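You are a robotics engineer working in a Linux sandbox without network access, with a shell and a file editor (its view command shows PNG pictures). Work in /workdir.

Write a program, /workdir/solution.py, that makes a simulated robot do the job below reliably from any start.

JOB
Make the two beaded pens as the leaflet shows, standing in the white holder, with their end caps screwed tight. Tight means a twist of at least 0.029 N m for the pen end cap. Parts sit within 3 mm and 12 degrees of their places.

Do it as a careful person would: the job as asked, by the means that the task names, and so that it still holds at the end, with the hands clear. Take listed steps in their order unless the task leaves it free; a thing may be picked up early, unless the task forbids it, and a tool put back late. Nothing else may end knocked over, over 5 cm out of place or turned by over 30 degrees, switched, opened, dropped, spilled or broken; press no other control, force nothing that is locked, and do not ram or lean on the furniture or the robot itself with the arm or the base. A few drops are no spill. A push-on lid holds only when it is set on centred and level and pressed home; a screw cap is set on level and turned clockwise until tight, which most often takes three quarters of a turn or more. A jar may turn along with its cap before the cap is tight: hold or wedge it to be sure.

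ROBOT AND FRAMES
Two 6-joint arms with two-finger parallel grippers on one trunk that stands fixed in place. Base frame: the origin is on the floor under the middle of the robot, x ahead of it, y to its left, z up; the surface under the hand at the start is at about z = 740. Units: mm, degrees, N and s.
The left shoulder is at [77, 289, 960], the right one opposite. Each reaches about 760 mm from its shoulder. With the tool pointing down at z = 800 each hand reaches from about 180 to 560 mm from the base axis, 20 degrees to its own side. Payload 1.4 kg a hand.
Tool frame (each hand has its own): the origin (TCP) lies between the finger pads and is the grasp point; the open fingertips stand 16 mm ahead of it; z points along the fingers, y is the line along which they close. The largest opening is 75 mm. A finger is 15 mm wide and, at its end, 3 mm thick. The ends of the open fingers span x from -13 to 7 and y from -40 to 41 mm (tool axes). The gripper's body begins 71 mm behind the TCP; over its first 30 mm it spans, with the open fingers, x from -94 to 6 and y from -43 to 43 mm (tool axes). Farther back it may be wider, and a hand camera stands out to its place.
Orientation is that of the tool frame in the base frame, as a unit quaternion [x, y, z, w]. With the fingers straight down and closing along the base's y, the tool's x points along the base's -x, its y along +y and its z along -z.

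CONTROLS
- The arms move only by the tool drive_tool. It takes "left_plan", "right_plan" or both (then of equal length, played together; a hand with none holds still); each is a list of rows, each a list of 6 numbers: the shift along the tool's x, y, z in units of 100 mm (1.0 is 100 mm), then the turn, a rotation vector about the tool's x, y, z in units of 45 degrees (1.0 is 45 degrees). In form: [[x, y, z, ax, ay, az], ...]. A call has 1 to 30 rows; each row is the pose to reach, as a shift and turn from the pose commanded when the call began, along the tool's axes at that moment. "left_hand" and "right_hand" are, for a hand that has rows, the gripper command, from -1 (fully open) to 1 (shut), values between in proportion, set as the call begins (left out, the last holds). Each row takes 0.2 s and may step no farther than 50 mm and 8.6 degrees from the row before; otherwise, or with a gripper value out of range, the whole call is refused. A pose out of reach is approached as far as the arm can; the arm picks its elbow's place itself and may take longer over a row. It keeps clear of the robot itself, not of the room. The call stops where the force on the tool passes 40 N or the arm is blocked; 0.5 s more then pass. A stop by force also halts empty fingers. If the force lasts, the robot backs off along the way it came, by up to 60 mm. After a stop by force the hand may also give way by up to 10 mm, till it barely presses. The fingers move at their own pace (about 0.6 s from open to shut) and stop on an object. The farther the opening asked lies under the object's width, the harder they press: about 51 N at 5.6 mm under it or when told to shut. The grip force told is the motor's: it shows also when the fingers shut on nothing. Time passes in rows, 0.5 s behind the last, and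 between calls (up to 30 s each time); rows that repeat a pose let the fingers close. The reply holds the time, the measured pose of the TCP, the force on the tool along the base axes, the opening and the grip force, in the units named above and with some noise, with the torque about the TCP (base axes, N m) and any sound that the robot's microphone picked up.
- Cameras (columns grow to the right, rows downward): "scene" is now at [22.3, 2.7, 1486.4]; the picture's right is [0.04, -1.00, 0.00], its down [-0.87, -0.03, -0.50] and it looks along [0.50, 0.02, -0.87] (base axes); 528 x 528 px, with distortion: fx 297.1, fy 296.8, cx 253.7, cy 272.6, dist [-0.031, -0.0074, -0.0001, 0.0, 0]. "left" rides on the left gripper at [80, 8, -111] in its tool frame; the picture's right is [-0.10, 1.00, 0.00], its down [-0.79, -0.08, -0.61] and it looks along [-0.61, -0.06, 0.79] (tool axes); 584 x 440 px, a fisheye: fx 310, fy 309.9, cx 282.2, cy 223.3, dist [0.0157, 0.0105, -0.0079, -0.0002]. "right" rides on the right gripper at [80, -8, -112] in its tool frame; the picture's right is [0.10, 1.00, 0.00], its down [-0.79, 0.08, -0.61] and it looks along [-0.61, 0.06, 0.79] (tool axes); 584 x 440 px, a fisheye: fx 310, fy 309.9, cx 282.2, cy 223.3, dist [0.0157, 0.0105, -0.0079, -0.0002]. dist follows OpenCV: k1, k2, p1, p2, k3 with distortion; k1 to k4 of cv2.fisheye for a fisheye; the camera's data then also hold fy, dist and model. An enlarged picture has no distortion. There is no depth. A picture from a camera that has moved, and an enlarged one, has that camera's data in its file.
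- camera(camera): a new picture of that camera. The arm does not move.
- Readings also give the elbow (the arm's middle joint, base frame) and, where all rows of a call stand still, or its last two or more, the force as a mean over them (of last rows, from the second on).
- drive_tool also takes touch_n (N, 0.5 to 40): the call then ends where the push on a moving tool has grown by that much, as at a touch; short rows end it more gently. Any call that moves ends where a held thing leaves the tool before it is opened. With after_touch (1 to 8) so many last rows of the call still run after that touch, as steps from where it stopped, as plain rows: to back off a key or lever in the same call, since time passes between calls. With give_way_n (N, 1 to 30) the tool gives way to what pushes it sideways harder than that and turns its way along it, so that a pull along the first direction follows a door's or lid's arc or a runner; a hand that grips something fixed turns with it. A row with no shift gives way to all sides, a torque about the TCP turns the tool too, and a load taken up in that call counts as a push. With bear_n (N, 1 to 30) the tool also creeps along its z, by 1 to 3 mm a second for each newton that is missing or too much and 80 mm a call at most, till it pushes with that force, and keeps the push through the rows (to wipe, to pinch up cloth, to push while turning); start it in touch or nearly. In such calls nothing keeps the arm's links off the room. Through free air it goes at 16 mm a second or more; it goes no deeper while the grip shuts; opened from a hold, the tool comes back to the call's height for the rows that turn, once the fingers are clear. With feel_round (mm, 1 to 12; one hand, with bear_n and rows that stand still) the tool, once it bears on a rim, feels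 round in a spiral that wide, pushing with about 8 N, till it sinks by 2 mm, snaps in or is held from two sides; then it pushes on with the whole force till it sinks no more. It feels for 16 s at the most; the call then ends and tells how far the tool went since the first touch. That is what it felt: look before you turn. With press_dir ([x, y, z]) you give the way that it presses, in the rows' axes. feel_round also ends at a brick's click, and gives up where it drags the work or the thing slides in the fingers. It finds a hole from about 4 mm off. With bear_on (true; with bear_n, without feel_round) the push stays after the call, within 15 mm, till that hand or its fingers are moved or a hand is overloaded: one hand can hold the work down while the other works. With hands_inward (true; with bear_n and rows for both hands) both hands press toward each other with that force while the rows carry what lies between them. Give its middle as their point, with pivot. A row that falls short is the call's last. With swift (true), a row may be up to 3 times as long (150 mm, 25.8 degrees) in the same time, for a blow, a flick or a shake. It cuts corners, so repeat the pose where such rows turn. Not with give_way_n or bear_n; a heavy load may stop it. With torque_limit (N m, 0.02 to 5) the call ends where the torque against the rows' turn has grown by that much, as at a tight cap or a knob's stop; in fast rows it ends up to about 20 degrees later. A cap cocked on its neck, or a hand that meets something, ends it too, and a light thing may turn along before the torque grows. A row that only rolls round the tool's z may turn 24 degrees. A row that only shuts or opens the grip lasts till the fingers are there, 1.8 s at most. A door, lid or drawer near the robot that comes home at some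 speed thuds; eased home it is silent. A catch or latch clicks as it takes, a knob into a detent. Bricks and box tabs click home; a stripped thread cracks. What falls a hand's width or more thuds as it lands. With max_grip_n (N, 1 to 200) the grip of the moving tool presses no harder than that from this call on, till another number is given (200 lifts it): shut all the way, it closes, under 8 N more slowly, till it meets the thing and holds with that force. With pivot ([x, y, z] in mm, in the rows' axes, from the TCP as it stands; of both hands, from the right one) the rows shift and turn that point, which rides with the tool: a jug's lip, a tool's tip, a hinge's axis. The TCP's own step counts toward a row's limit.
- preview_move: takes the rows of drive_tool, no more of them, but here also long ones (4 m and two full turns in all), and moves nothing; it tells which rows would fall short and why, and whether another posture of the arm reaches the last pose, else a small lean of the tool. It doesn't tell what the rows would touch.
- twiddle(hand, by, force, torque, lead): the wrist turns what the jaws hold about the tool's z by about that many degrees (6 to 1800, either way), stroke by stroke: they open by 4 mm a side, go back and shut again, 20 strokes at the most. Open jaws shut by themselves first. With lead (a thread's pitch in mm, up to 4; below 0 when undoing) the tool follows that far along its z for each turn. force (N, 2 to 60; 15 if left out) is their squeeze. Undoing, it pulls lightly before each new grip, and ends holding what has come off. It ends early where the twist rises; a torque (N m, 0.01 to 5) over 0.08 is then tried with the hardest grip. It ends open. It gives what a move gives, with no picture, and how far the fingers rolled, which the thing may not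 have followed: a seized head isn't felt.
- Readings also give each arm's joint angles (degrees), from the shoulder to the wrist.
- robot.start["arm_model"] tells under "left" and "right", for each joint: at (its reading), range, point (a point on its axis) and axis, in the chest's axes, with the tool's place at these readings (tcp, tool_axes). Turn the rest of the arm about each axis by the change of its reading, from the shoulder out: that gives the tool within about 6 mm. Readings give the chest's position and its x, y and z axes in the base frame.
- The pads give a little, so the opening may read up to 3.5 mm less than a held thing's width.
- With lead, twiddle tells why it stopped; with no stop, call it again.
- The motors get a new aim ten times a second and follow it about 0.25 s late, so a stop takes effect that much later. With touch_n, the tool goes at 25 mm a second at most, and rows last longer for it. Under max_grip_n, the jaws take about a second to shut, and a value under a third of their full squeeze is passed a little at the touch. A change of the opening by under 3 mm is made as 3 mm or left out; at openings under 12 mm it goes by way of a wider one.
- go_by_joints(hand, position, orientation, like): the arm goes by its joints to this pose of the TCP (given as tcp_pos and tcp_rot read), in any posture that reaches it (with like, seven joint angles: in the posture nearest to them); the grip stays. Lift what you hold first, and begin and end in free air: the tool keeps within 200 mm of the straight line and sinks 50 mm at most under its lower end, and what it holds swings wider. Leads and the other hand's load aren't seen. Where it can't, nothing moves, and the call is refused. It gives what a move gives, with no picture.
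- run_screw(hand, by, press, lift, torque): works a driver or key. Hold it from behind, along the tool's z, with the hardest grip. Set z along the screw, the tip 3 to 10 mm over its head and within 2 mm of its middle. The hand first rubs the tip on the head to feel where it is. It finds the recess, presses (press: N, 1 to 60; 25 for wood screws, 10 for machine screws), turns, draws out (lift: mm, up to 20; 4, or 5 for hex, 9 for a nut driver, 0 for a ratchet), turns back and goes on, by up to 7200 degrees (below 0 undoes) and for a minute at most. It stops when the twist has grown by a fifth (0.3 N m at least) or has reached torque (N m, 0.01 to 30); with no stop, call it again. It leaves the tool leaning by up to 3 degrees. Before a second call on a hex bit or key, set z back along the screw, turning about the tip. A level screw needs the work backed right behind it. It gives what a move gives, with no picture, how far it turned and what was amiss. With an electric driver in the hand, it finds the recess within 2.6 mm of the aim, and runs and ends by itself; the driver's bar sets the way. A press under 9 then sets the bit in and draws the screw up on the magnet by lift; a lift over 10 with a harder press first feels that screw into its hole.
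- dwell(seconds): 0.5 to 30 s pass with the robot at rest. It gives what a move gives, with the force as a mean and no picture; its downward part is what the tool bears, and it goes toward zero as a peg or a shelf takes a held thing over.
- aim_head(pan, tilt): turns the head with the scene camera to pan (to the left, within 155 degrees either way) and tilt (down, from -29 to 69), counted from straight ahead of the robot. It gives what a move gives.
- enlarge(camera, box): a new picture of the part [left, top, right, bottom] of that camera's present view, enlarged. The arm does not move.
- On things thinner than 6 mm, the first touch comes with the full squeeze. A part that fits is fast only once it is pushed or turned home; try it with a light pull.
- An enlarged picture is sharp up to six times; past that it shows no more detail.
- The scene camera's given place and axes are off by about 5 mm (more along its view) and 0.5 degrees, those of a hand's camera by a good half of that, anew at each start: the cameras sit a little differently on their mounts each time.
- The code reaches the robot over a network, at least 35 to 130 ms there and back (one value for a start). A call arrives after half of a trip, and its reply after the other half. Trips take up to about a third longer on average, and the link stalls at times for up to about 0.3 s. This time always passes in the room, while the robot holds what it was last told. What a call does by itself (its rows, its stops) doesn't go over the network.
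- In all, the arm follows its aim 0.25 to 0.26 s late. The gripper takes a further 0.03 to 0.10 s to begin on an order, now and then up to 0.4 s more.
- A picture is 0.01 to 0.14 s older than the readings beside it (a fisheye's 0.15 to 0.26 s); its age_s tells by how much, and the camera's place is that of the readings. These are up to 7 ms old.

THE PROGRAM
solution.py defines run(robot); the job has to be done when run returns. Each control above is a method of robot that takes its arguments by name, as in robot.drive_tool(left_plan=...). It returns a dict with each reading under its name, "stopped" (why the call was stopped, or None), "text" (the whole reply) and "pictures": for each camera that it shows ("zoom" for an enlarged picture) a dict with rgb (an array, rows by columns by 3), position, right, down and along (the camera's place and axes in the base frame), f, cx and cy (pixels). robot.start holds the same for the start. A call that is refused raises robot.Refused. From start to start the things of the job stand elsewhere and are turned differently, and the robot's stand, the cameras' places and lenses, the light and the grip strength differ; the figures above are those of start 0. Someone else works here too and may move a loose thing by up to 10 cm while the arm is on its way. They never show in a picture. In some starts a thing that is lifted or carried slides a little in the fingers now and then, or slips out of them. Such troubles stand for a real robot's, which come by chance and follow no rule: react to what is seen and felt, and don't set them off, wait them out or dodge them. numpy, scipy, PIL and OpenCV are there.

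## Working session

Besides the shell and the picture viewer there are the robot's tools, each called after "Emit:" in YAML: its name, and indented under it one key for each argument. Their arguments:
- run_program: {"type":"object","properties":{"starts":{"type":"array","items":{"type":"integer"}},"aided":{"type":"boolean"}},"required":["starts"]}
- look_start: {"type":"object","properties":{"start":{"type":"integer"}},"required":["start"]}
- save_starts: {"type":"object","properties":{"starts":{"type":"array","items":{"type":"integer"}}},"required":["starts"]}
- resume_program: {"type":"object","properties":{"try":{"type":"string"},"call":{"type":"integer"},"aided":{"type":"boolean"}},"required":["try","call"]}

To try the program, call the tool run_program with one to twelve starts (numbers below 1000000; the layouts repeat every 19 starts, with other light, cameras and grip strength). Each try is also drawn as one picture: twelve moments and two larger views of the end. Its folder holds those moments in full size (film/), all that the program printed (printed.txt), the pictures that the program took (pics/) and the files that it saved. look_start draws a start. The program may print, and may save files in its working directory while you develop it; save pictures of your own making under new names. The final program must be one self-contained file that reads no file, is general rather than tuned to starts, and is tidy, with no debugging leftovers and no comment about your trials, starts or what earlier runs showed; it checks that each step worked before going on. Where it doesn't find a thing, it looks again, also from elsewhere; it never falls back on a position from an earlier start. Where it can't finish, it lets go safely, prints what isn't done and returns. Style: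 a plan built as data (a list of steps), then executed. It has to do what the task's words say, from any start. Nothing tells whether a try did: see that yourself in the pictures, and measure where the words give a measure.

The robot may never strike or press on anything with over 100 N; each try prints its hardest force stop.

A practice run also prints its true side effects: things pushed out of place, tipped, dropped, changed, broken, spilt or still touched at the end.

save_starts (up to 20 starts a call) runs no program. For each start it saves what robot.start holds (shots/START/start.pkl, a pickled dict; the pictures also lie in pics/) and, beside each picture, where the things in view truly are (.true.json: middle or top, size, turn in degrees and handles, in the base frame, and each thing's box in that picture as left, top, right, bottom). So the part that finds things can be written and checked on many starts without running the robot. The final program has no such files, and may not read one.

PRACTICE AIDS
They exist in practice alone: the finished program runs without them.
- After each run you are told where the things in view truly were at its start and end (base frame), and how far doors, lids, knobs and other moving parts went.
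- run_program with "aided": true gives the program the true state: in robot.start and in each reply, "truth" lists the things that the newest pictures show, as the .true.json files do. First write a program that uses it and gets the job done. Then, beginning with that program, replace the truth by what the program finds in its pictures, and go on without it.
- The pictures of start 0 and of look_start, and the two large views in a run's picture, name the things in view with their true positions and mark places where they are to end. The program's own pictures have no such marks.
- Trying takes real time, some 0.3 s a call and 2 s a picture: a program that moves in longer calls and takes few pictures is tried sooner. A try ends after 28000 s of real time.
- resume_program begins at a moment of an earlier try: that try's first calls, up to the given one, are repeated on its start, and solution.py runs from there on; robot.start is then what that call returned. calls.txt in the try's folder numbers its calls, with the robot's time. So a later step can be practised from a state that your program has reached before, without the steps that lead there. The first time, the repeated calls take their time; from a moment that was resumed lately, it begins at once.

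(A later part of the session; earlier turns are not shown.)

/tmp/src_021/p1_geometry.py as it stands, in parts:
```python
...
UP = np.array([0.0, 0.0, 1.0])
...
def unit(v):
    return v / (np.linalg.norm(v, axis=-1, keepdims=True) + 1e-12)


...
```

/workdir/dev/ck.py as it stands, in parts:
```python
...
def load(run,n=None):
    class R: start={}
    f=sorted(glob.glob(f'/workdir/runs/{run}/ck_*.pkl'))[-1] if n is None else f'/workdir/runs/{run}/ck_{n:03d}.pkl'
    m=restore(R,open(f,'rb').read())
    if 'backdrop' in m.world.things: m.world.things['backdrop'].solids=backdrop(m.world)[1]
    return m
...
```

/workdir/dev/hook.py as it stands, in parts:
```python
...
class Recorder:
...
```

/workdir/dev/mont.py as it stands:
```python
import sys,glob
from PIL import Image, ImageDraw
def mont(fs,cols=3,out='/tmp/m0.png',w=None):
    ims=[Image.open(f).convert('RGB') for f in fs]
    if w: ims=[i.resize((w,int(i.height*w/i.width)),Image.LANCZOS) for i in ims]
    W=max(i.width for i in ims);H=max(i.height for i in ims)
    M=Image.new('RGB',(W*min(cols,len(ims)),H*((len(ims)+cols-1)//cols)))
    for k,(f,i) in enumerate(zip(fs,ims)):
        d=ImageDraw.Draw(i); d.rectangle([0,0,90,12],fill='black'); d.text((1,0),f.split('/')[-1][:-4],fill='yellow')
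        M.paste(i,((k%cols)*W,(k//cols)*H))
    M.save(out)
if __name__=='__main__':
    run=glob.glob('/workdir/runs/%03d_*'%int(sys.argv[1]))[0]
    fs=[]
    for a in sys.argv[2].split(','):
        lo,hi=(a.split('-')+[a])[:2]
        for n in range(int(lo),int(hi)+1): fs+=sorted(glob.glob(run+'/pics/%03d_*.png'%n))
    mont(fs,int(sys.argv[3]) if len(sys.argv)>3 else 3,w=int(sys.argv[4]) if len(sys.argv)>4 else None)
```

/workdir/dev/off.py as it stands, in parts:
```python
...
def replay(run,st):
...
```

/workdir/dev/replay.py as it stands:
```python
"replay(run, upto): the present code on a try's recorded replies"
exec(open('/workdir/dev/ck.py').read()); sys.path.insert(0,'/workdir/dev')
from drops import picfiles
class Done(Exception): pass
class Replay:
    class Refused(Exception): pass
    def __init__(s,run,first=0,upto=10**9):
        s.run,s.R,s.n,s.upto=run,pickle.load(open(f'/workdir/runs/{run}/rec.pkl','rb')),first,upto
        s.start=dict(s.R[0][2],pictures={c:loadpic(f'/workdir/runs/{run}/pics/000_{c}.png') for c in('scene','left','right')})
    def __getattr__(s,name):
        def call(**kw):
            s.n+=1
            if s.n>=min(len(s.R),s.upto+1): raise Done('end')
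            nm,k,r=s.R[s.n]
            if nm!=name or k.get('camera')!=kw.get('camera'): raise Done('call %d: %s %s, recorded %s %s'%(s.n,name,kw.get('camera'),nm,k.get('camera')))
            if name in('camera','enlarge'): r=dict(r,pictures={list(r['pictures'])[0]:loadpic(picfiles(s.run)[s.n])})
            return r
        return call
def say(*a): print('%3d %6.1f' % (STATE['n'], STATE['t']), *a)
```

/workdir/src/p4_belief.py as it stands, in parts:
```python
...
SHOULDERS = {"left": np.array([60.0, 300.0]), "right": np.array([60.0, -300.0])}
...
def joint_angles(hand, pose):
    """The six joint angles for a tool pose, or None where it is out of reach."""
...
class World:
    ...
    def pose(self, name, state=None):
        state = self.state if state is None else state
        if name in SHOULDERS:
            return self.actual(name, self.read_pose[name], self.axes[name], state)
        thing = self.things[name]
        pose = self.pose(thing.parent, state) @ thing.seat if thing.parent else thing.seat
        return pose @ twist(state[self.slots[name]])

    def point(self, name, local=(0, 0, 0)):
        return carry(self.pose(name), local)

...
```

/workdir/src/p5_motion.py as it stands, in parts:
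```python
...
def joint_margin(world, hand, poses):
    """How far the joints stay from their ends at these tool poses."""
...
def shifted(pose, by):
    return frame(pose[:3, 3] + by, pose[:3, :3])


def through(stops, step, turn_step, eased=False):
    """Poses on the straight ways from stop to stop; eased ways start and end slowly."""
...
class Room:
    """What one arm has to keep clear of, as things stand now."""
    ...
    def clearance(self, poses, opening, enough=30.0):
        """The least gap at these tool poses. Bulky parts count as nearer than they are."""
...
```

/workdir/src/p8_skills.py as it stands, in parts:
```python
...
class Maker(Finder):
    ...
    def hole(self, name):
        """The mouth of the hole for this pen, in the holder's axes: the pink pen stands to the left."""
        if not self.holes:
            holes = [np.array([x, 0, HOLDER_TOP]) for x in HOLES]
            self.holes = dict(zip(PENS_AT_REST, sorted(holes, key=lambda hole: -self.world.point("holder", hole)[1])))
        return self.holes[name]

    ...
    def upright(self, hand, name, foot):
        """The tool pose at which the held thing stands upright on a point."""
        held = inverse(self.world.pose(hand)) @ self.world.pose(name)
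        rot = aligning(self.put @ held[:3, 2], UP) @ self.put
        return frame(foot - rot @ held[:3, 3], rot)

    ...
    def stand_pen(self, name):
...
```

View /tmp/m0.png

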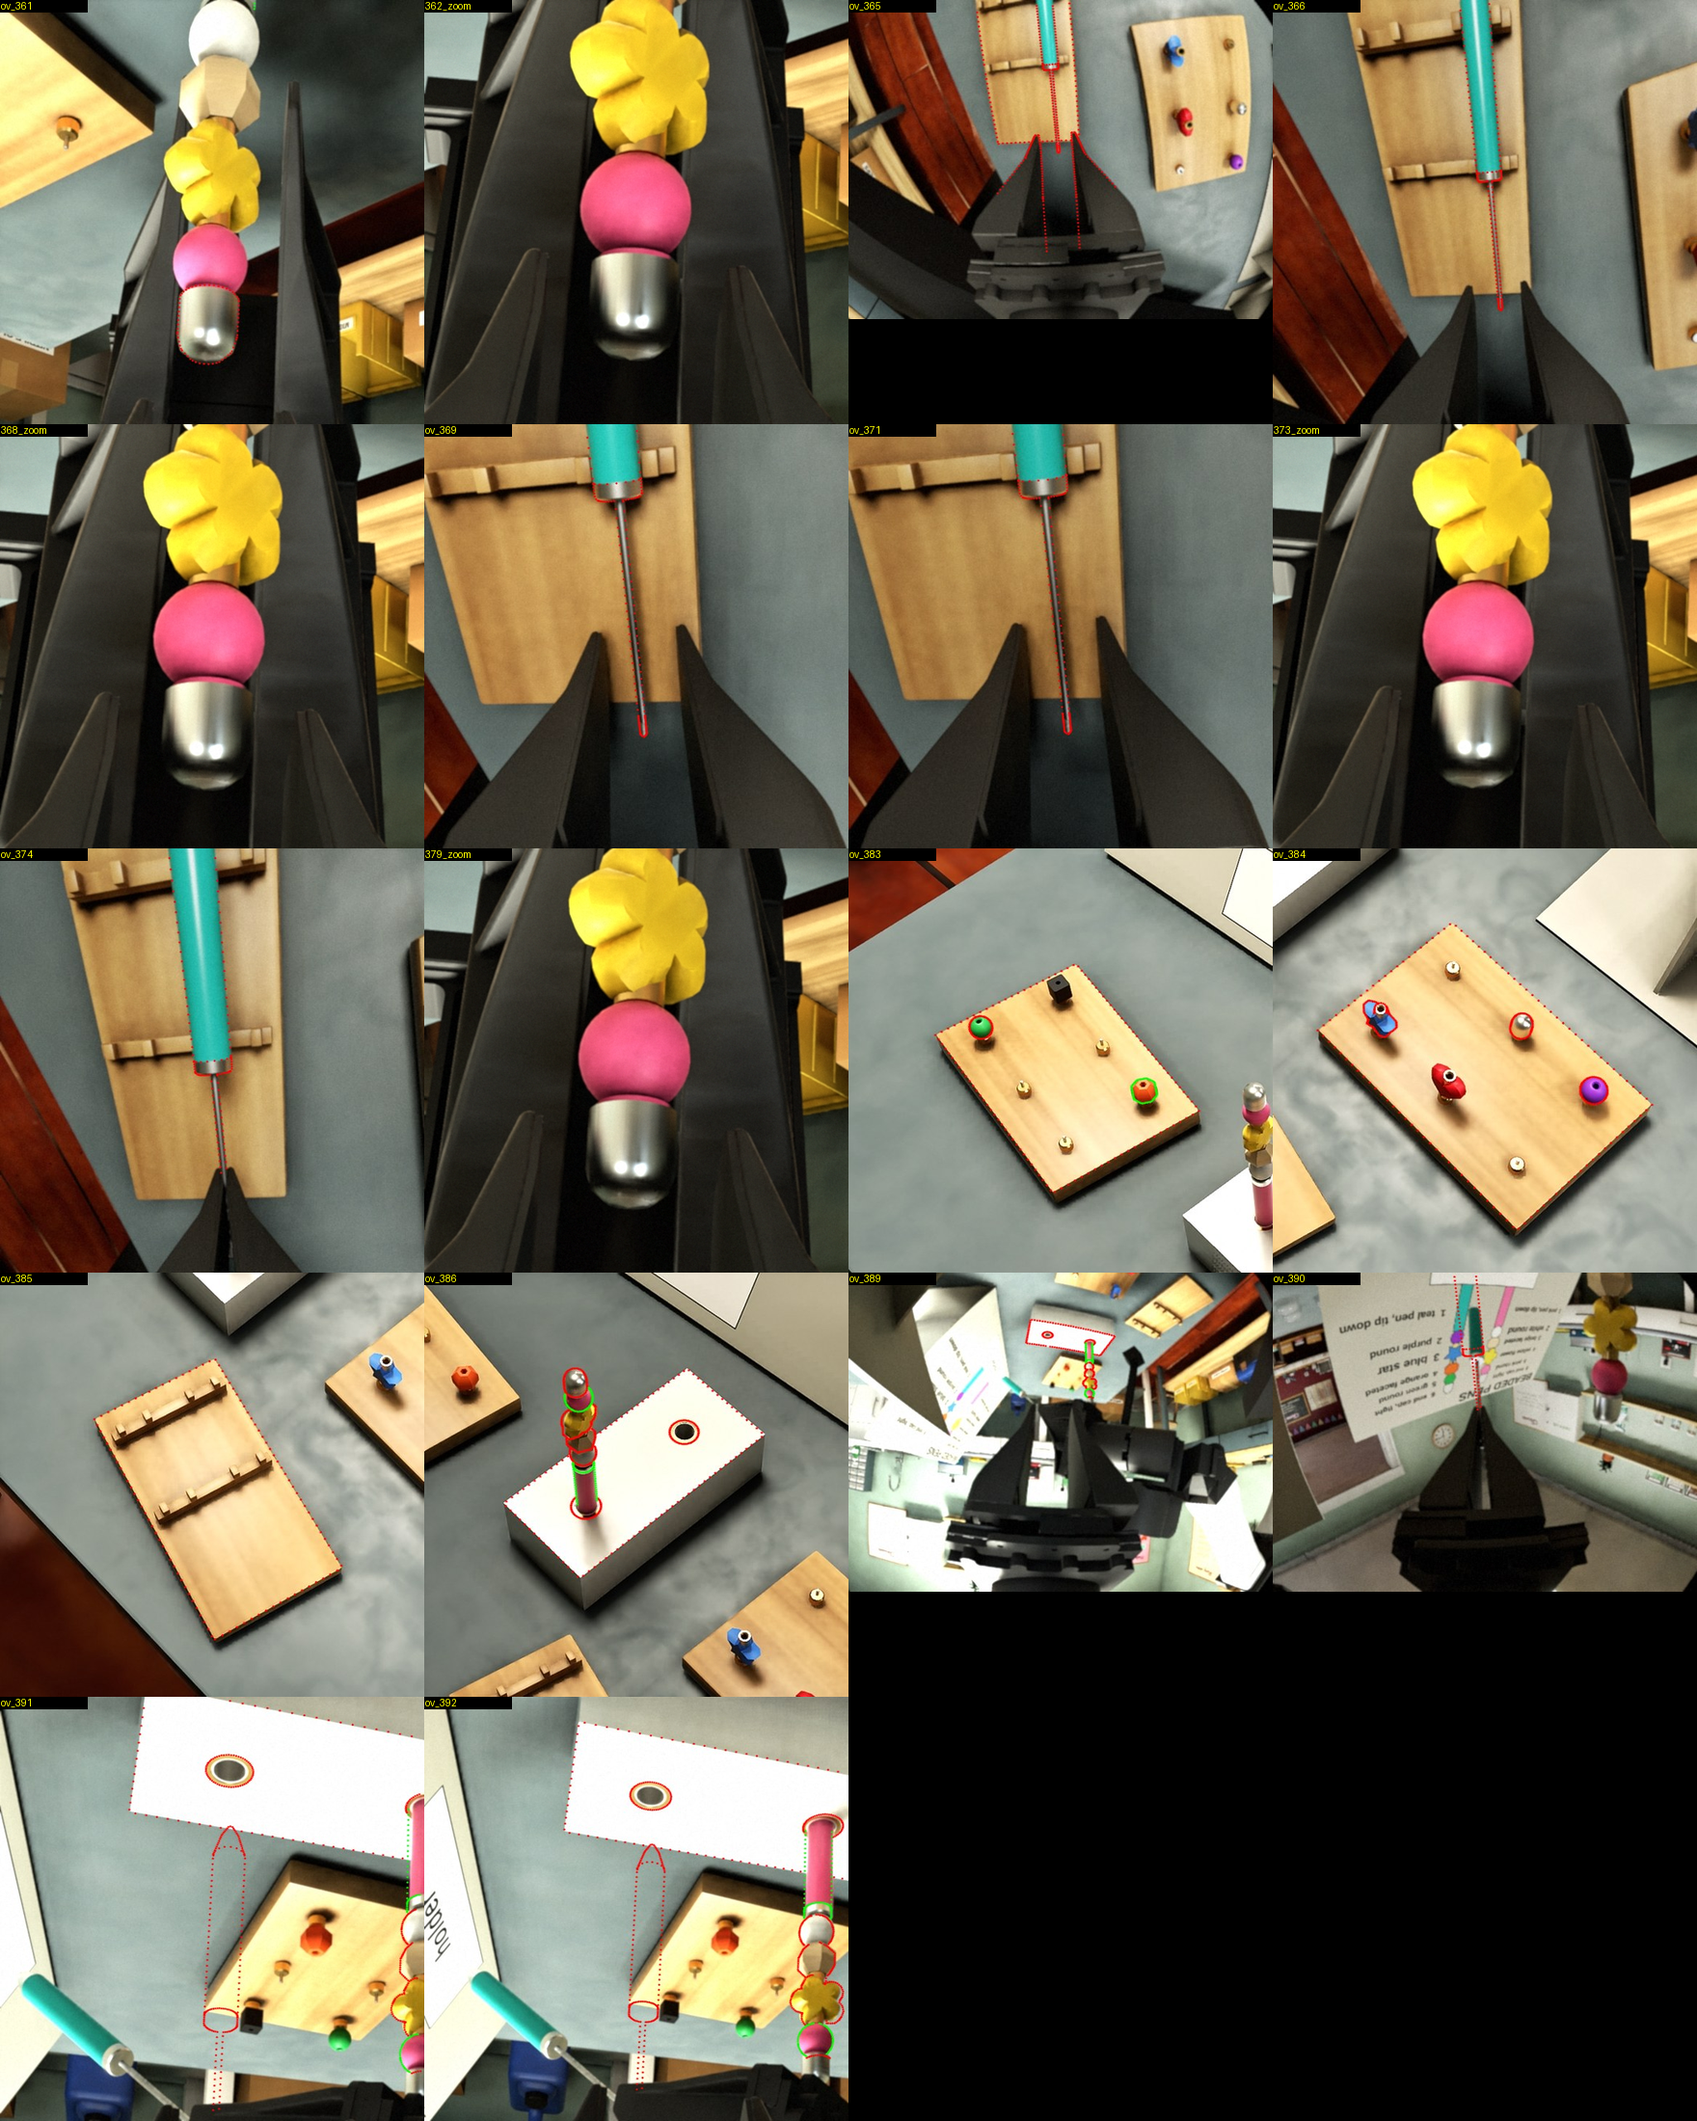

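```bash
cd /workdir; cat > /tmp/c2.py <<'E'
import glob,pickle,numpy as np
from scipy.spatial.transform import Rotation
for f in sorted(glob.glob('/workdir/runs/*/rec.pkl')):
    try: R=pickle.load(open(f,'rb'))
    except Exception as e: continue
    for i,(nm,k,r) in enumerate(R):
        for h in ('left','right'):
            if nm=='drive_tool' and k.get(h+'_hand')==1.0 and r[h+'_gripper_width']<3:
                out=[]
                for j in range(i,min(i+14,len(R))):
                    n2,k2,r2=R[j]
                    if j>i and h+'_hand' in k2: break
                    if n2=='drive_tool' and h+'_plan' in k2:
                        z=Rotation.from_quat(r2[h+'_tcp_rot']).as_matrix()[:,2]
                        p=np.array(r2[h+'_tcp_pos']); T=[t for t in r2.get('truth',[]) if t['name']=='beadable pen' and t['centre'][2]>770 and np.linalg.norm(t['centre']-p)<100]
                        T=sorted(T,key=lambda t:np.linalg.norm(t['centre']-p))
                        out.append('%.1f/%.0f t%s'%(r2[h+'_gripper_width'],r2[h+'_grip_force'],T[0]['tilt'] if T else '-'))
                print(f.split('/')[3],i,h[0],k.get('max_grip_n'),' | '.join(out[:6]))
E
python3 /tmp/c2.py
```

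```text
007_start2 32 l 25 1.5/26 t- | 1.5/25 t90 | 1.5/26 t14 | 1.5/26 t0 | 1.5/26 t0 | 1.5/26 t1
009_start2 24 l 25 1.5/26 t- | 1.5/26 t90 | 1.5/26 t13 | 1.5/26 t1 | 1.5/25 t0 | 1.5/25 t0
019_start40 38 l 25 1.2/26 t- | 1.2/26 t91 | 1.2/26 t10 | 1.2/26 t1 | 1.2/26 t0 | 1.2/26 t0
019_start42 36 l 25 1.3/27 t- | 1.3/27 t91 | 1.3/27 t5 | 1.3/27 t1 | 1.3/27 t0 | 1.3/27 t0
019_start43 38 l 25 1.3/29 t- | 1.3/28 t91 | 1.3/28 t12 | 1.3/29 t1 | 1.3/29 t0 | 1.3/29 t0
019_start43 489 l 25 1.4/28 t- | 1.4/28 t91 | 1.4/28 t12 | 1.4/28 t1 | 1.4/28 t1 | 1.4/27 t1
019_start44 78 l 25 0.3/0 t-
019_start46 31 l 25 1.4/29 t- | 1.4/28 t91 | 1.4/28 t3 | 1.4/29 t1 | 1.4/28 t1 | 1.4/28 t1
019_start47 34 l 25 1.3/26 t- | 1.3/26 t90 | 1.3/26 t7 | 1.3/26 t3 | 1.3/26 t0 | 1.3/26 t0
019_start51 54 l 25 1.6/26 t- | 1.6/26 t91 | 0.0/45 t-
019_start56 52 l 25 1.3/29 t- | 1.3/28 t90 | 1.3/28 t9 | 1.3/28 t2 | 1.3/29 t0 | 1.3/29 t0
021_start57 31 l 25 1.4/27 t- | 1.4/27 t91 | 1.4/26 t4 | 1.4/27 t0 | 1.4/27 t0 | 1.4/27 t0
021_start59 30 l 25 1.3/26 t- | 1.3/26 t91 | 1.3/27 t12 | 1.3/26 t3 | 1.3/26 t1 | 1.3/26 t0
021_start61 32 r 25 1.1/52 t- | 1.3/27 t90 | 1.3/28 t42 | 1.3/28 t1 | 1.3/28 t1 | 1.3/28 t1
021_start63 30 l 25 1.5/26 t- | 1.5/25 t90 | 1.5/26 t35 | 1.5/26 t1 | 1.5/26 t1 | 1.5/26 t1
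021_start64 30 r 25 1.5/25 t- | 1.5/25 t90 | 1.2/25 t28 | 1.2/26 t1 | 1.2/26 t1 | 1.2/26 t1
021_start65 33 r 25 1.3/28 t- | 1.3/28 t90 | 1.3/28 t33 | 1.3/28 t1 | 1.3/28 t1 | 1.3/28 t1
021_start70 30 l 25 1.5/26 t- | 1.5/26 t91 | 1.5/26 t2 | 1.5/26 t1 | 1.5/26 t0 | 1.5/26 t0
021_start70 465 l 25 1.5/25 t- | 1.5/25 t91 | 1.5/25 t11 | 1.5/26 t2 | 1.5/26 t1 | 1.5/25 t1
024_start0 35 l 25 1.2/27 t- | 1.2/27 t91 | 1.4/27 t4
024_start1 31 l 25 1.4/26 t- | 1.4/26 t91 | 1.4/26 t91
024_start18 29 l 25 1.2/28 t- | 1.2/28 t90 | 1.2/29 t76
024_start2 29 l 25 1.5/26 t- | 1.5/26 t91 | 1.5/26 t5
024_start3 36 l 25 1.3/24 t- | 1.3/24 t91 | 1.3/25 t10
024_start4 32 r 25 1.4/27 t- | 1.4/27 t90 | 1.4/27 t46
024_start40 33 l 25 1.2/26 t- | 1.2/26 t91 | 1.2/27 t78
024_start5 29 l 25 0.8/55 t- | 1.2/29 t90 | 1.2/29 t4
024_start7 33 r 25 1.5/24 t- | 1.5/25 t90 | 1.5/25 t18 | 1.5/25 t3
024_start8 32 r 25 1.1/28 t- | 1.1/28 t90 | 1.1/28 t82
024_start9 29 l 25 1.2/26 t- | 1.2/27 t91 | 1.2/27 t16
025_start76 31 l 25 1.6/27 t- | 1.6/27 t91 | 1.6/27 t4 | 1.6/27 t0 | 1.6/27 t0 | 1.6/27 t0
025_start77 29 l 25 1.5/26 t- | 1.5/26 t90 | 1.5/26 t9 | 1.5/26 t2 | 1.5/26 t1 | 1.5/26 t1
025_start79 28 l 25 1.2/24 t- | 1.2/24 t91 | 1.2/24 t6 | 1.2/25 t2 | 1.2/24 t0 | 1.2/24 t0
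025_start80 35 r 25 1.1/52 t- | 1.4/27 t90 | 1.4/28 t33 | 1.4/27 t0 | 1.4/28 t1 | 1.4/27 t1
025_start81 30 l 25 1.5/28 t- | 1.5/28 t91 | 1.5/29 t6 | 1.5/29 t1 | 1.5/29 t1 | 1.5/28 t1
025_start82 33 l 25 1.0/54 t- | 1.6/26 t90 | 1.6/26 t20 | 1.6/26 t1 | 1.6/26 t1 | 1.6/26 t1
025_start83 29 r 25 1.4/25 t- | 1.4/26 t90 | 1.4/26 t22 | 1.4/25 t1 | 1.4/26 t1 | 1.4/26 t1
025_start85 32 l 25 1.2/26 t- | 1.2/26 t91 | 1.2/25 t11 | 1.2/26 t3 | 1.2/26 t1 | 1.2/26 t1
025_start86 29 r 25 1.4/27 t- | 0.0/40 t- | 0.0/40 t- | 0.0/40 t-
025_start87 34 l 25 1.7/26 t- | 1.7/26 t91 | 1.7/26 t1 | 1.7/26 t0 | 1.7/26 t1 | 1.7/26 t1
025_start90 28 l 25 1.4/34 t- | 1.4/36 t90 | 1.4/35 t6 | 1.4/35 t2 | 1.4/35 t0 | 1.4/36 t0
025_start94 30 l 25 1.3/28 t- | 1.3/28 t91 | 1.3/29 t3 | 1.3/28 t0 | 1.3/28 t0 | 1.3/28 t1
026_start76 32 l 25 1.6/28 t- | 1.6/27 t92 | 1.6/27 t4 | 1.6/27 t0 | 1.6/27 t0 | 1.6/27 t0
026_start76 374 l 25 1.6/27 t- | 1.6/26 t91 | 1.6/26 t3 | 1.6/26 t1 | 1.6/27 t1 | 1.6/27 t1
026_start77 31 l 25 1.5/26 t- | 1.5/26 t91 | 1.5/26 t9 | 1.5/26 t1 | 1.5/26 t1 | 1.5/26 t1
026_start77 442 l 25 1.5/24 t- | 1.5/24 t91 | 1.5/24 t5 | 1.5/24 t1 | 1.5/24 t1 | 1.5/24 t1
026_start79 28 l 25 1.2/24 t- | 1.2/25 t91 | 1.2/25 t5 | 1.2/24 t2 | 1.2/24 t1 | 1.2/24 t1
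026_start79 337 l 25 1.2/25 t- | 1.2/24 t90 | 1.6/26 t4 | 1.6/25 t1 | 1.6/26 t1 | 1.6/25 t1
026_start80 30 r 25 1.3/26 t- | 1.3/26 t90 | 1.4/27 t33 | 1.4/28 t1 | 1.4/27 t0 | 1.4/28 t0
026_start80 366 r 25 1.3/27 t- | 1.3/27 t90 | 1.3/27 t20 | 1.3/28 t1 | 1.3/28 t0 | 1.3/28 t0
026_start81 30 l 25 1.5/29 t- | 1.5/29 t91 | 1.5/29 t4 | 1.5/29 t1 | 1.5/29 t1 | 1.5/29 t1
026_start81 321 l 25 1.0/55 t- | 1.4/29 t90 | 1.4/29 t6 | 1.4/29 t1 | 1.4/29 t0 | 1.4/29 t0
026_start82 29 l 25 1.0/53 t- | 1.0/53 t90 | 1.4/27 t20 | 1.4/26 t1 | 1.4/26 t0 | 1.4/27 t0
026_start82 372 l 25 1.0/60 t- | 1.0/60 t90 | 1.0/60 t90 | 1.0/60 t90 | 1.3/22 t15 | 1.3/22 t11
026_start83 32 r 25 1.4/25 t- | 1.4/25 t90 | 1.4/25 t22 | 1.4/25 t1 | 1.4/25 t1 | 1.4/25 t1
026_start83 372 r 25 1.4/25 t- | 1.4/26 t90 | 1.4/26 t16 | 1.4/26 t0 | 1.4/26 t0 | 1.4/25 t0
026_start85 30 l 25 1.2/26 t- | 1.2/26 t90 | 1.2/26 t6 | 1.2/26 t1 | 1.2/26 t0 | 1.2/26 t0
026_start85 329 l 25 1.2/26 t- | 1.2/26 t90 | 1.2/26 t16 | 1.2/26 t1 | 1.2/27 t0 | 1.2/26 t0
026_start86 29 r 25 1.4/27 t- | 1.4/27 t90 | 1.4/28 t22 | 1.4/27 t1 | 1.4/27 t1 | 1.4/27 t1
026_start87 34 l 25 1.3/25 t- | 1.3/26 t91 | 1.7/26 t1 | 1.7/26 t1 | 1.7/26 t1 | 1.7/27 t1
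026_start87 415 l 25 1.3/26 t- | 1.3/25 t90 | 1.3/26 t2 | 1.3/26 t1 | 1.3/26 t1 | 1.3/26 t1
026_start90 28 l 25 1.4/34 t- | 1.4/35 t90 | 1.4/34 t6 | 1.4/35 t3 | 1.4/35 t0 | 1.4/35 t0
026_start90 338 l 25 1.4/25 t- | 1.4/25 t90 | 1.0/22 t60 | 1.4/23 t64 | 1.4/23 t64 | 1.4/23 t64
026_start94 31 l 25 1.3/28 t- | 1.3/29 t91 | 1.3/28 t4 | 1.3/29 t0 | 1.3/29 t1 | 1.3/28 t1
```

```bash
cd /workdir; awk '$1>=528 && $1<=541' runs/026_start81/log.txt | cut -c1-220; grep -n "TROUBLE" runs/026_start81/log.txt; python3 - <<'E'
import sys; sys.path.insert(0,'/workdir/dev')
from mont import mont
import glob
mont([f'/workdir/runs/026_start81/ov_{n}.jpg' for n in range(530,600) if glob.glob(f'/workdir/runs/026_start81/ov_{n}.jpg')][:12],4,w=440)
E
cat > /tmp/c3.py <<'E'
exec(open('/workdir/dev/replay.py').read())
m=load('026_start82',361); W=m.world
m.robot=Recorder(Replay('026_start82',361,380))
try: m.stand_pen('teal pen')
except Trouble as t: print(t)
hand='left'; name='teal pen'
start=W.pose(hand); target=m.upright(hand,name,W.point('holder',m.hole(name))+20*UP); room=Room(W,hand)
print(start.round(2),target.round(2)); print(joint_angles(hand,start),joint_angles(hand,target),joint_margin(W,hand,[start]),joint_margin(W,hand,[target]),room.clearance([start],1),room.clearance([target],1))
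def aloft(pose, height, back):
    inward = unit(np.r_[SHOULDERS[hand] - pose[:2, 3], 0])
    return shifted(pose, max(0, height - pose[2, 3]) * UP + back * inward)
for height in (810, 850, 890, 930, 970, 1020):
  for leave in (0,60,130):
    print(height,leave,[('%.0f/%.0f'%(joint_margin(W,hand,p),room.clearance(p,1))) for come in (0,60,130) for p in [through([start, aloft(start, height, leave), aloft(target, height, come), target],14,5)]])
E
python3 /tmp/c3.py | tail -32
```

```text
528  711.3    fit right teal pen OK 0.86 [-1.75  0.36 -2.34 -0.13  0.16  0.05]
529  712.5 play right 2  at [521.2  10.7 809.1] err [-0.4 -1.7 -4.6] 0.2 F [-1.1, -0.9, -0.2] w 26.0 0.1  
530  713.4 play right 2  at [521.5  10.9 809.4] err [ 0.36 -1.05 -2.61] 0.2 F [0.2, 0.0, -0.7] w 26.0 0.0  
531  714.4 play right 2  at [521.5  11.  810. ] err [ 0.95 -0.38  0.03] 0.2 F [-0.4, 0.4, -0.4] w 26.0 0.1  
532  714.4    fit right teal pen OK 0.84 [-0.06  0.07 -0.38  0.07  0.08 -0.01]
533  715.5 play right 2  at [521.5  11.1 810.1] err [1.68 0.44 2.01] 0.4 F [-0.2, -1.0, 0.7] w 26.0 0.1  
534  716.5 play right 2  at [521.3  10.4 807.3] err [2.28 0.42 2.08] 0.4 F [0.2, 0.3, 0.8] w 26.0 0.1  
535  716.5    fit right teal pen OK 0.81 [ 0.23  0.5  -0.26  0.01  0.1  -0.  ]
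535  716.5 == seize right teal pen
536  718.0 play right 3 {'max_grip_n': 200, 'right_hand': 1.0} at [520.9  10.5 807.5] err [2.28 0.42 2.08] 0.5 F [-0.9, -0.2, -0.2] w 10.7 55.2  
537  719.0 play left 1 {'max_grip_n': 200, 'left_hand': 0.36} at [ 358.6  340.  1070.4] err [ 0.85 -1.26 -0.1 ] 0.3 F [0.1, -0.3, 0.5] w 24.0 0.0  
538  723.2 play left 18  at [512.3  45.5 929. ] err [0.42 2.22 1.07] 0.6 F [-1.6, 0.8, 0.1] w 24.0 0.1  
539  723.2    fit left left OK 0.74 [ 0.16  0.16  0.01  0.08 -0.1   0.02]
539  723.2    fit left teal pen FAIL 0.00 [0. 0. 0. 0. 0. 0.]
539  723.2       plain 0.00 against 0.00
539  723.2    fit left right cap FAIL 0.00 [0. 0. 0. 0. 0. 0.]
540  723.2    fit left left OK 0.78 [-0.01  0.09 -0.36  0.12 -0.04  0.02]
540  723.2    fit left teal pen FAIL 0.00 [0. 0. 0. 0. 0. 0.]
540  723.2       plain 0.00 against 0.00
540  723.2    fit left right cap FAIL 0.00 [0. 0. 0. 0. 0. 0.]
540  723.2 TROUBLE the right cap is not where it was
540  723.2 == recover right cap teal pen
540  723.2 == disengage
541  724.4 play left 1  at [512.8  46.7 928.9] err [0.06 0.79 0.28] 0.2 F [-0.1, 0.3, -0.7] w 24.0 0.1  
974:540  723.2 TROUBLE the right cap is not where it was
1025:568  765.9 TROUBLE the right cap is not where it was
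1078:598  809.8 TROUBLE the right cap is not where it was
1133:630  855.3 TROUBLE the right cap is not where it was
 10  534.5 == seize left teal pen
 11  536.8 play left 3 {'max_grip_n': 25, 'left_hand': 1.0} at [295.2  10.7 771.8] err [-1.04 -0.14  3.89] 0.3 F [-0.2, 0.3, 0.7] w 1.0 60.3  
 12  538.8 play left 7  at [294.4  13.4 805.6] err [-0.56  2.53 -1.57] 0.6 F [-0.7, -0.5, -1.0] w 1.0 59.9  
 13  538.8    fit left teal pen OK 0.88 [ 1.59 -0.15 -0.83 -0.14 -0.64  0.  ]
 13  538.8       held teal pen true-belief [ 8.8 -2.4  0.5] tilt true 90 belief 89
no free way for the left arm
[[  0.87   0.49   0.08 293.43]
 [  0.47  -0.86   0.2   12.75]
 [  0.16  -0.14  -0.98 805.07]
 [  0.     0.     0.     1.  ]] [[ -0.18   0.05   0.98 529.71]
 [  0.01   1.    -0.05 -10.3 ]
 [ -0.98   0.    -0.18 923.8 ]
 [  0.     0.     0.     1.  ]]
[ 61.83  38.23  97.55  52.33  99.26 -88.4 ] [ 43.87  34.83 108.87 -39.99 130.04   8.8 ] 32.46347826128847 47.02158165794807 11.602914802699274 19.849977274909975
810 0 ['32/-2', '32/6', '31/6']
810 60 ['33/-22', '33/-22', '29/-22']
810 130 ['33/-36', '33/-36', '25/-36']
850 0 ['28/-2', '28/6', '28/6']
850 60 ['33/-4', '33/-4', '30/-4']
850 130 ['33/-13', '33/-13', '26/-13']
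890 0 ['20/-2', '20/6', '20/6']
890 60 ['26/-3', '26/2', '26/2']
890 130 ['28/-5', '28/-5', '27/-5']
930 0 ['12/-2', '12/6', '12/5']
930 60 ['17/-3', '17/4', '17/4']
930 130 ['19/-2', '19/-1', '19/-1']
970 0 ['3/-2', '3/6', '3/8']
970 60 ['8/-2', '8/6', '8/6']
970 130 ['10/-2', '10/1', '10/1']
1020 0 ['-9/1', '-9/7', '-9/9']
1020 60 ['-3/-2', '-3/7', '-3/7']
1020 130 ['-2/-2', '-2/2', '-2/2']
```

View /tmp/m0.png

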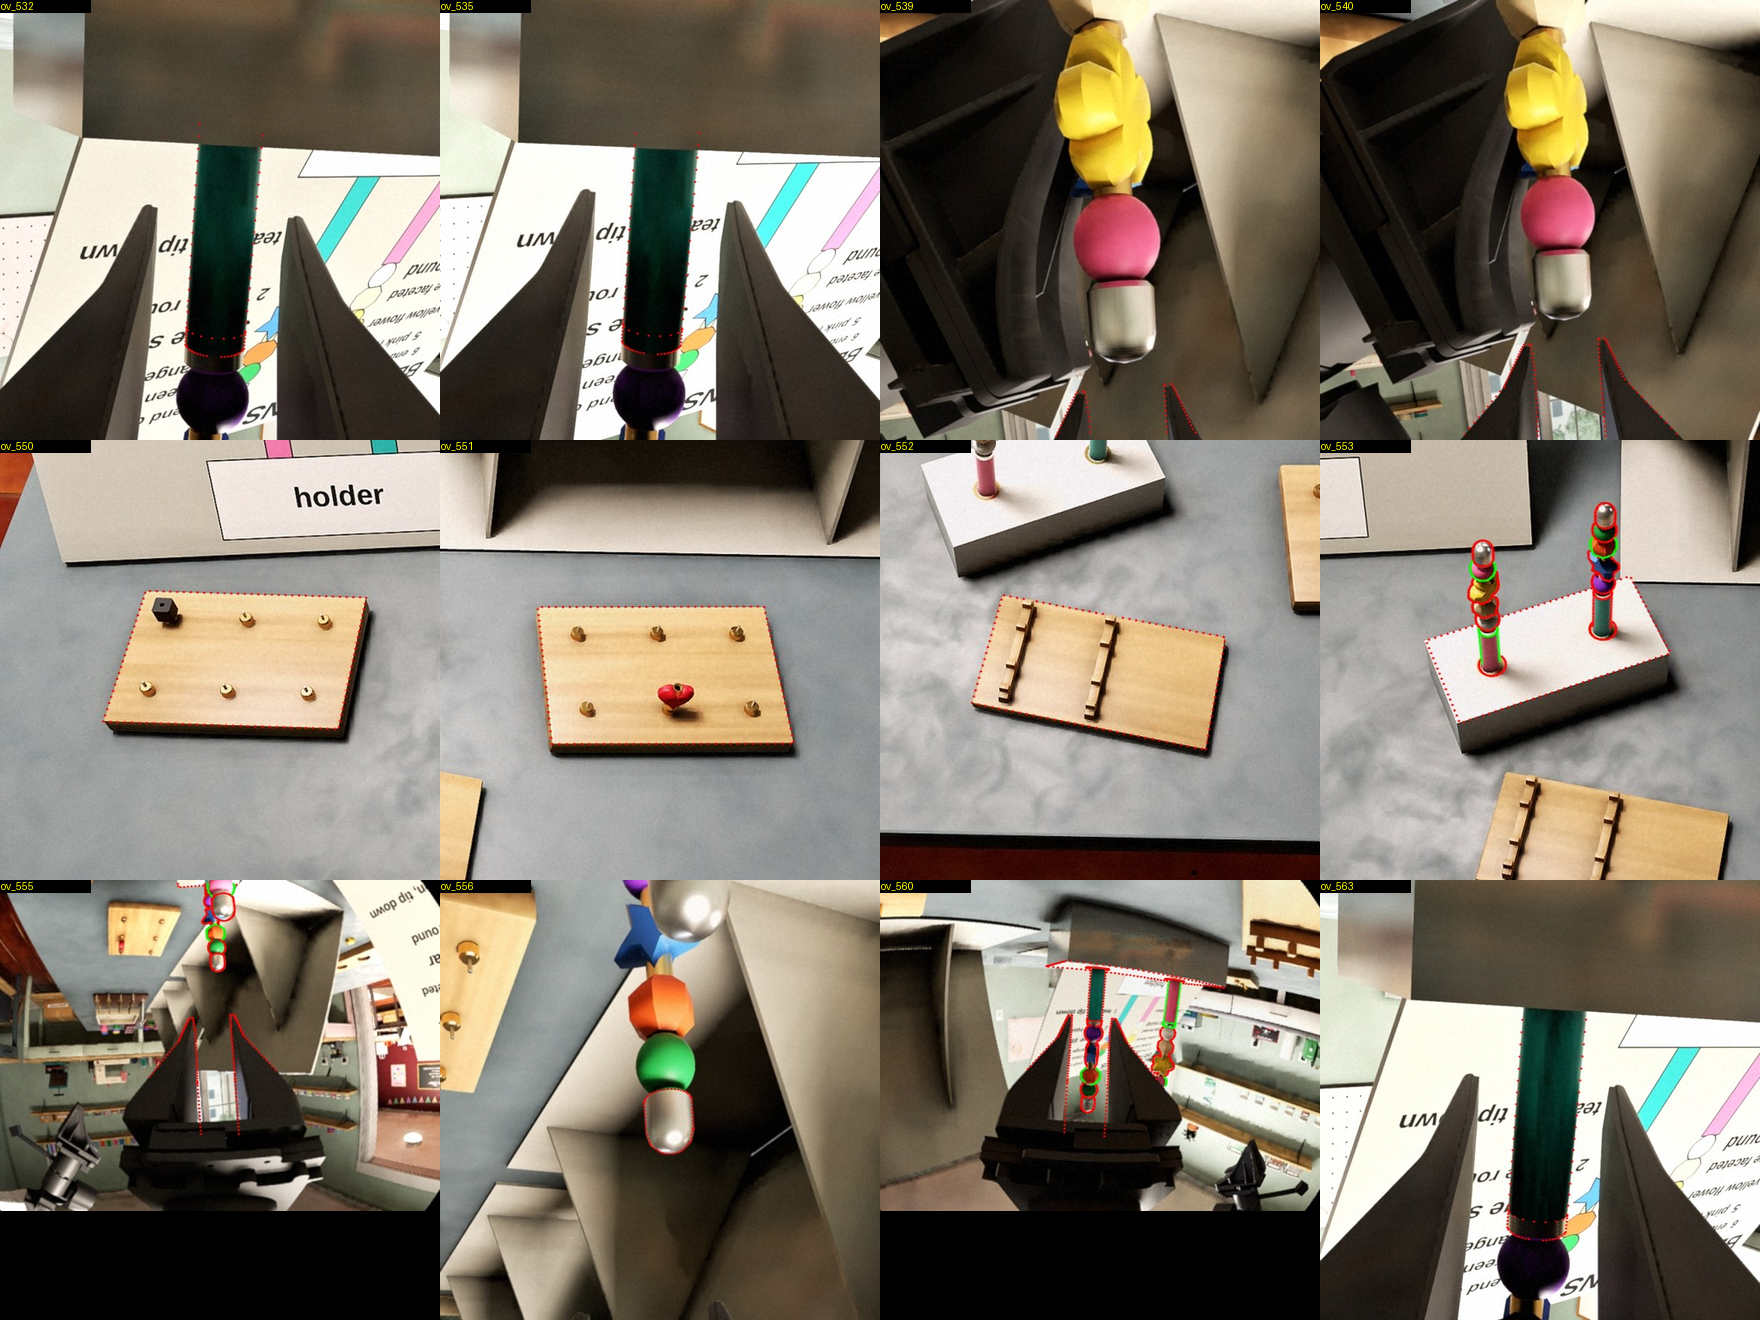

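```bash
cd /workdir; cat dev/fake.py dev/fake_extra.py; cat dev/x7.py; cat dev/t9.sh; cat dev/moved.py | head -40
```

```text
"kinematic dry run of solution.py (dev build): fake.py layouts..."
import sys,os,pickle,json,time
os.makedirs('/tmp/fake',exist_ok=True); os.chdir('/tmp/fake')
exec(compile(open('/workdir/solution.py').read(),'solution.py','exec'),globals())
def jm(h,p):
    a=joint_angles(h,p); return -90 if a is None else min((a-JOINT_RANGE[:,0]).min(),(JOINT_RANGE[:,1]-a).min())
class Fake:
    class Refused(Exception): pass
    def __init__(s,st):
        s.start=pickle.load(open(f'/workdir/shots/{st}/start.pkl','rb')); s.start['truth']=json.load(open(f'/workdir/shots/{st}/pics/000_scene.true.json'))['things']
        s.r={k:v for k,v in s.start.items() if k not in('pictures','truth','arm_model')}; s.r['text']=''; s.worst=99; s.calls=0; s.cmd={}; s.rng=np.random.default_rng(st)
    def drive_tool(s,**k):
        r=s.r=dict(s.r); s.calls+=1
        for h in SHOULDERS:
            if h+'_plan' in k:
                p0=s.cmd.setdefault(h,frame(r[h+'_tcp_pos'],Rotation.from_quat(r[h+'_tcp_rot']).as_matrix())); rows=np.array(k[h+'_plan'])*np.repeat([100,45],3)
                d=np.diff(np.r_[np.zeros((1,6)),rows],axis=0); assert np.linalg.norm(d[:,:3],axis=1).max()<50 and len(rows)<=30
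                a=np.linalg.norm(d[:,3:],axis=1).max()
                if a>8.6: s.big=max(getattr(s,'big',0),a)
                for row in rows:
                    p=p0@twist(row); s.worst=min(s.worst,jm(h,p))
                s.cmd[h]=p; p=shifted(p,s.rng.standard_normal(3)*[.5,.5,1.2])
                r[h+'_tcp_pos']=p[:3,3]; r[h+'_tcp_rot']=Rotation.from_matrix(p[:3,:3]).as_quat(); r[h+'_joint angles']=np.insert(joint_angles(h,p),2,0); r['time_s']+=.2*len(rows)+.6
                if h+'_hand' in k: r[h+'_gripper_width']=(1-k[h+'_hand'])*37.5 or s.width(h)
        return r
    def width(s,h):
        return STATE['w']-.5
_sz=Maker.seize
def sz(s,h,n,w,f): STATE['w']=w; return _sz(s,h,n,w,f)
Maker.seize=sz
Maker.look=lambda s,c,names,*a,**k:(STATE.__setitem__('pics',STATE.get('pics',0)+1),[True]*len(names))[1]
_in=Maker.__init__
def init(s,r):
    _in(s,r); STATE['m']=s
    for h in SHOULDERS: s.world.state[s.world.slots[h+' joints']]+=r.r.rng.standard_normal(6)*(1.2,1,1,2,2.2,4)
Maker.__init__=init
if os.path.exists('/workdir/dev/fake_extra.py'): exec(open('/workdir/dev/fake_extra.py').read())
_ch=cheapest
def cheapest(o,f,what=None):
    r=_ch(o,f,what)
    if what: COST.append((what,r[0])); say('   cheapest',what,'%.1f'%r[0])
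    return r
for st in map(int,sys.argv[1:] or range(19)):
    COST=[]; LOGF=open(f'log{st}.txt','w'); STATE.update(n=0,t=0,pics=0); f=Fake(st); t=time.time(); run(f)
    print(st,'margin %.0f'%f.worst,'calls',f.calls,'pics',STATE['pics'],'sim %.0f'%f.r['time_s'],'cpu %.0f'%(time.time()-t),getattr(f,'big',''),[(w,round(c)) for w,c in COST if c>20])
def _ff(s):
    for n,p in from_truth(s.robot.start['truth']).items(): s.world.put(n,None,p,ON_TABLE)
    for h in SHOULDERS: s.park(h)
    p,so=backdrop(s.world); s.world.put('backdrop',None,p,np.zeros(6),so)
Maker.find_furniture=_ff
_dt=Fake.drive_tool
def dt(s,**k):
    r=_dt(s,**k); r['stopped']=None
    if 'torque_limit' in k:
        s.st=getattr(s,'st',0)+1
        if s.st%4!=1: r['stopped']='torque'; s.cmd={}
    return r
Fake.drive_tool=dt
checkpoint=lambda *a:None
_pl=Rig.play
def pl(s,h,poses,**k):
    m=[jm(h,p) for p in poses]; i=int(np.argmin(m))
    if m[i]<0:
        st=[f.name for f in traceback.extract_stack() if f.name in vars(Maker) or f.name in vars(Rig)]
        a=joint_angles(h,poses[i]); print('   LIMIT',h,'%.0f'%m[i],'%d/%d'%(i,len(m)),st,None if a is None else a.round(0))
    return _pl(s,h,poses,**k)
Rig.play=pl
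Rig.picture=lambda *a,**k:None
World.fit=lambda *a,**k:True
def main(robot):
    m=Maker(robot); W=m.world
    seed=int(abs(robot.start['left_tcp_pos'][0]*10+robot.start['pictures']['scene']['f']*1000))%100000; rng=np.random.default_rng(seed)
    for skill,*a in PLAN[:3]: getattr(m,skill)(*a)
    checkpoint(m,'surveyed')
    things=[rng.choice(['white round','pink round','purple round','green round']),rng.choice(['beige faceted','orange faceted','left cap','right cap']),rng.choice(['blue star','yellow flower','left cap','right cap','white round'])]
    things=list(dict.fromkeys(str(t) for t in things))
    overview=lambda: m.picture("scene", [(*corner, TABLE) for corner in itertools.product(*WORK_AREA)], 0)
    prev=None
    for name in [str(rng.choice(['pink pen','teal pen']))]+things:
      try:
        before=robot.camera(camera='scene')['truth']
        top=W.point('holder',m.hole('pink pen'))
        if name in PARTS:
            old=W.things['pink pen']; W.things['pink pen']=Thing('holder',frame((*m.hole('pink pen')[:2],HOLE_FLOOR)),old.solids)
            try: m.take_part(name,'pink pen')
            finally: W.things['pink pen']=old
            top=top+134*UP
        else: m.take_pen(name); top=top+20*UP
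        hand=W.things[name].parent
        way=[]; mv=m.move; m.move=lambda h,*t,**k: way.extend(t); aim=m.aim[hand]
        try: m.travel(hand,m.upright(hand,name,top))
        finally: del m.move; m.aim[hand]=aim
        poses=through([aim]+[W.reading_for(hand,t) for t in way],45,7,eased=True)
        k=int(np.clip(rng.choice([0.15,0.3,0.5,0.75,1.0])*len(poses),1,len(poses)-(name not in PARTS)*4))
        m.play(hand,poses[:k]); w=W.opening[hand]
        say('DROP',name,k,len(poses),W.point(name))
        print('DROP',name,'%d/%d'%(k,len(poses)),W.point(name).round(),end=' ')
        m.play(hand,(poses[k:k+2] or poses[-1:]),max_grip_n=200,**{hand+'_hand':1-2*(w+8)/75})
        W.put(name,None,frame((0,0,-500)),np.zeros(6))
        robot.dwell(seconds=1.5)
        m.move(hand,shifted(W.pose(hand),20*UP))
        for h in SHOULDERS: m.park(h)
        checkpoint(m,'dropped '+name); overview(); after=REC[-1][2]['truth']; after=robot.camera(camera='scene')['truth']
        new=[t for t in after if 'leaflet' not in t['name'] and min([np.linalg.norm(np.array(t['centre'])-b['centre']) for b in before if b['name']==t['name']] or [99])>3]
        say('NEW',new); print([(t['name'],t['centre'],t.get('tilt')) for t in new])
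        new=[t for t in new if t['name'].split()[-1] in('bead','cap','pen')]
        if not new or new[0]['centre'][2]<730: continue
        c=np.array(new[0]['centre'],float); m.picture('scene',[c],100); h=nearer_hand(c); mg=30 if name in PARTS else 100
        for off in (-35,35):
            m.travel(h,vantage(W,h,[c],190,60,(bearing(h,c)+off,)))
            checkpoint(m,'view '+name); m.picture(h); m.picture(h,[c],mg)
      except Trouble as e:
        say('TROUBLE',e); print(name,e)
        for h in SHOULDERS: m.aim[h]=W.read_pose[h]
        if any(W.borne(h) for h in SHOULDERS): break
rm -f /tmp/d_*; export OMP_NUM_THREADS=1; (python3 dev/t9.py 0 3 5 6 7 8 9 12 13 15 16 17 18 > /tmp/o1 2>&1 & python3 dev/t9.py 20 21 22 28 31 32 34 36 37 39 40 41 > /tmp/o2 2>&1; wait); cat /tmp/o1 /tmp/o2
python3 -c "
import sys,glob; sys.path.insert(0,'dev'); from mont import mont
mont(sorted(glob.glob('/tmp/d_*.png')),8,w=200)"
"moved.py RUN: furniture moves seen in the truth, stops and troubles"
import pickle,glob,sys,numpy as np,re
for run in sorted(glob.glob('/workdir/runs/%03d_*'%int(sys.argv[1]))):
    R=pickle.load(open(run+'/rec.pkl','rb')); last={}; out=[]
    for n,(a,k,r) in enumerate(R):
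        for t in r.get('truth') or []:
            if t['name'] in('pen holder','pen rest','pin board','pen leaflet','capsule leaflet'):
                key=t['name']+('' if t['name']!='pin board' else ' L' if t['centre'][1]>50 else ' R'); c=np.array(t['centre'][:2]+[t['yaw']])
                if key in last and np.abs(c-last[key]).max()>2.5: out.append('%d %s %s'%(n,key,c-last[key])); last[key]=c
                last.setdefault(key,c)
        if r.get('stopped') and 'torque' not in r['stopped']: out.append('%d %s'%(n,r['stopped'][11:70]))
        for l in r.get('text','').split('\n'):
            if re.search('sound|heard|thud|click|crack',l): out.append('%d %s'%(n,l[:60]))
    print(run.split('/')[-1],len(R),out[:14])
```

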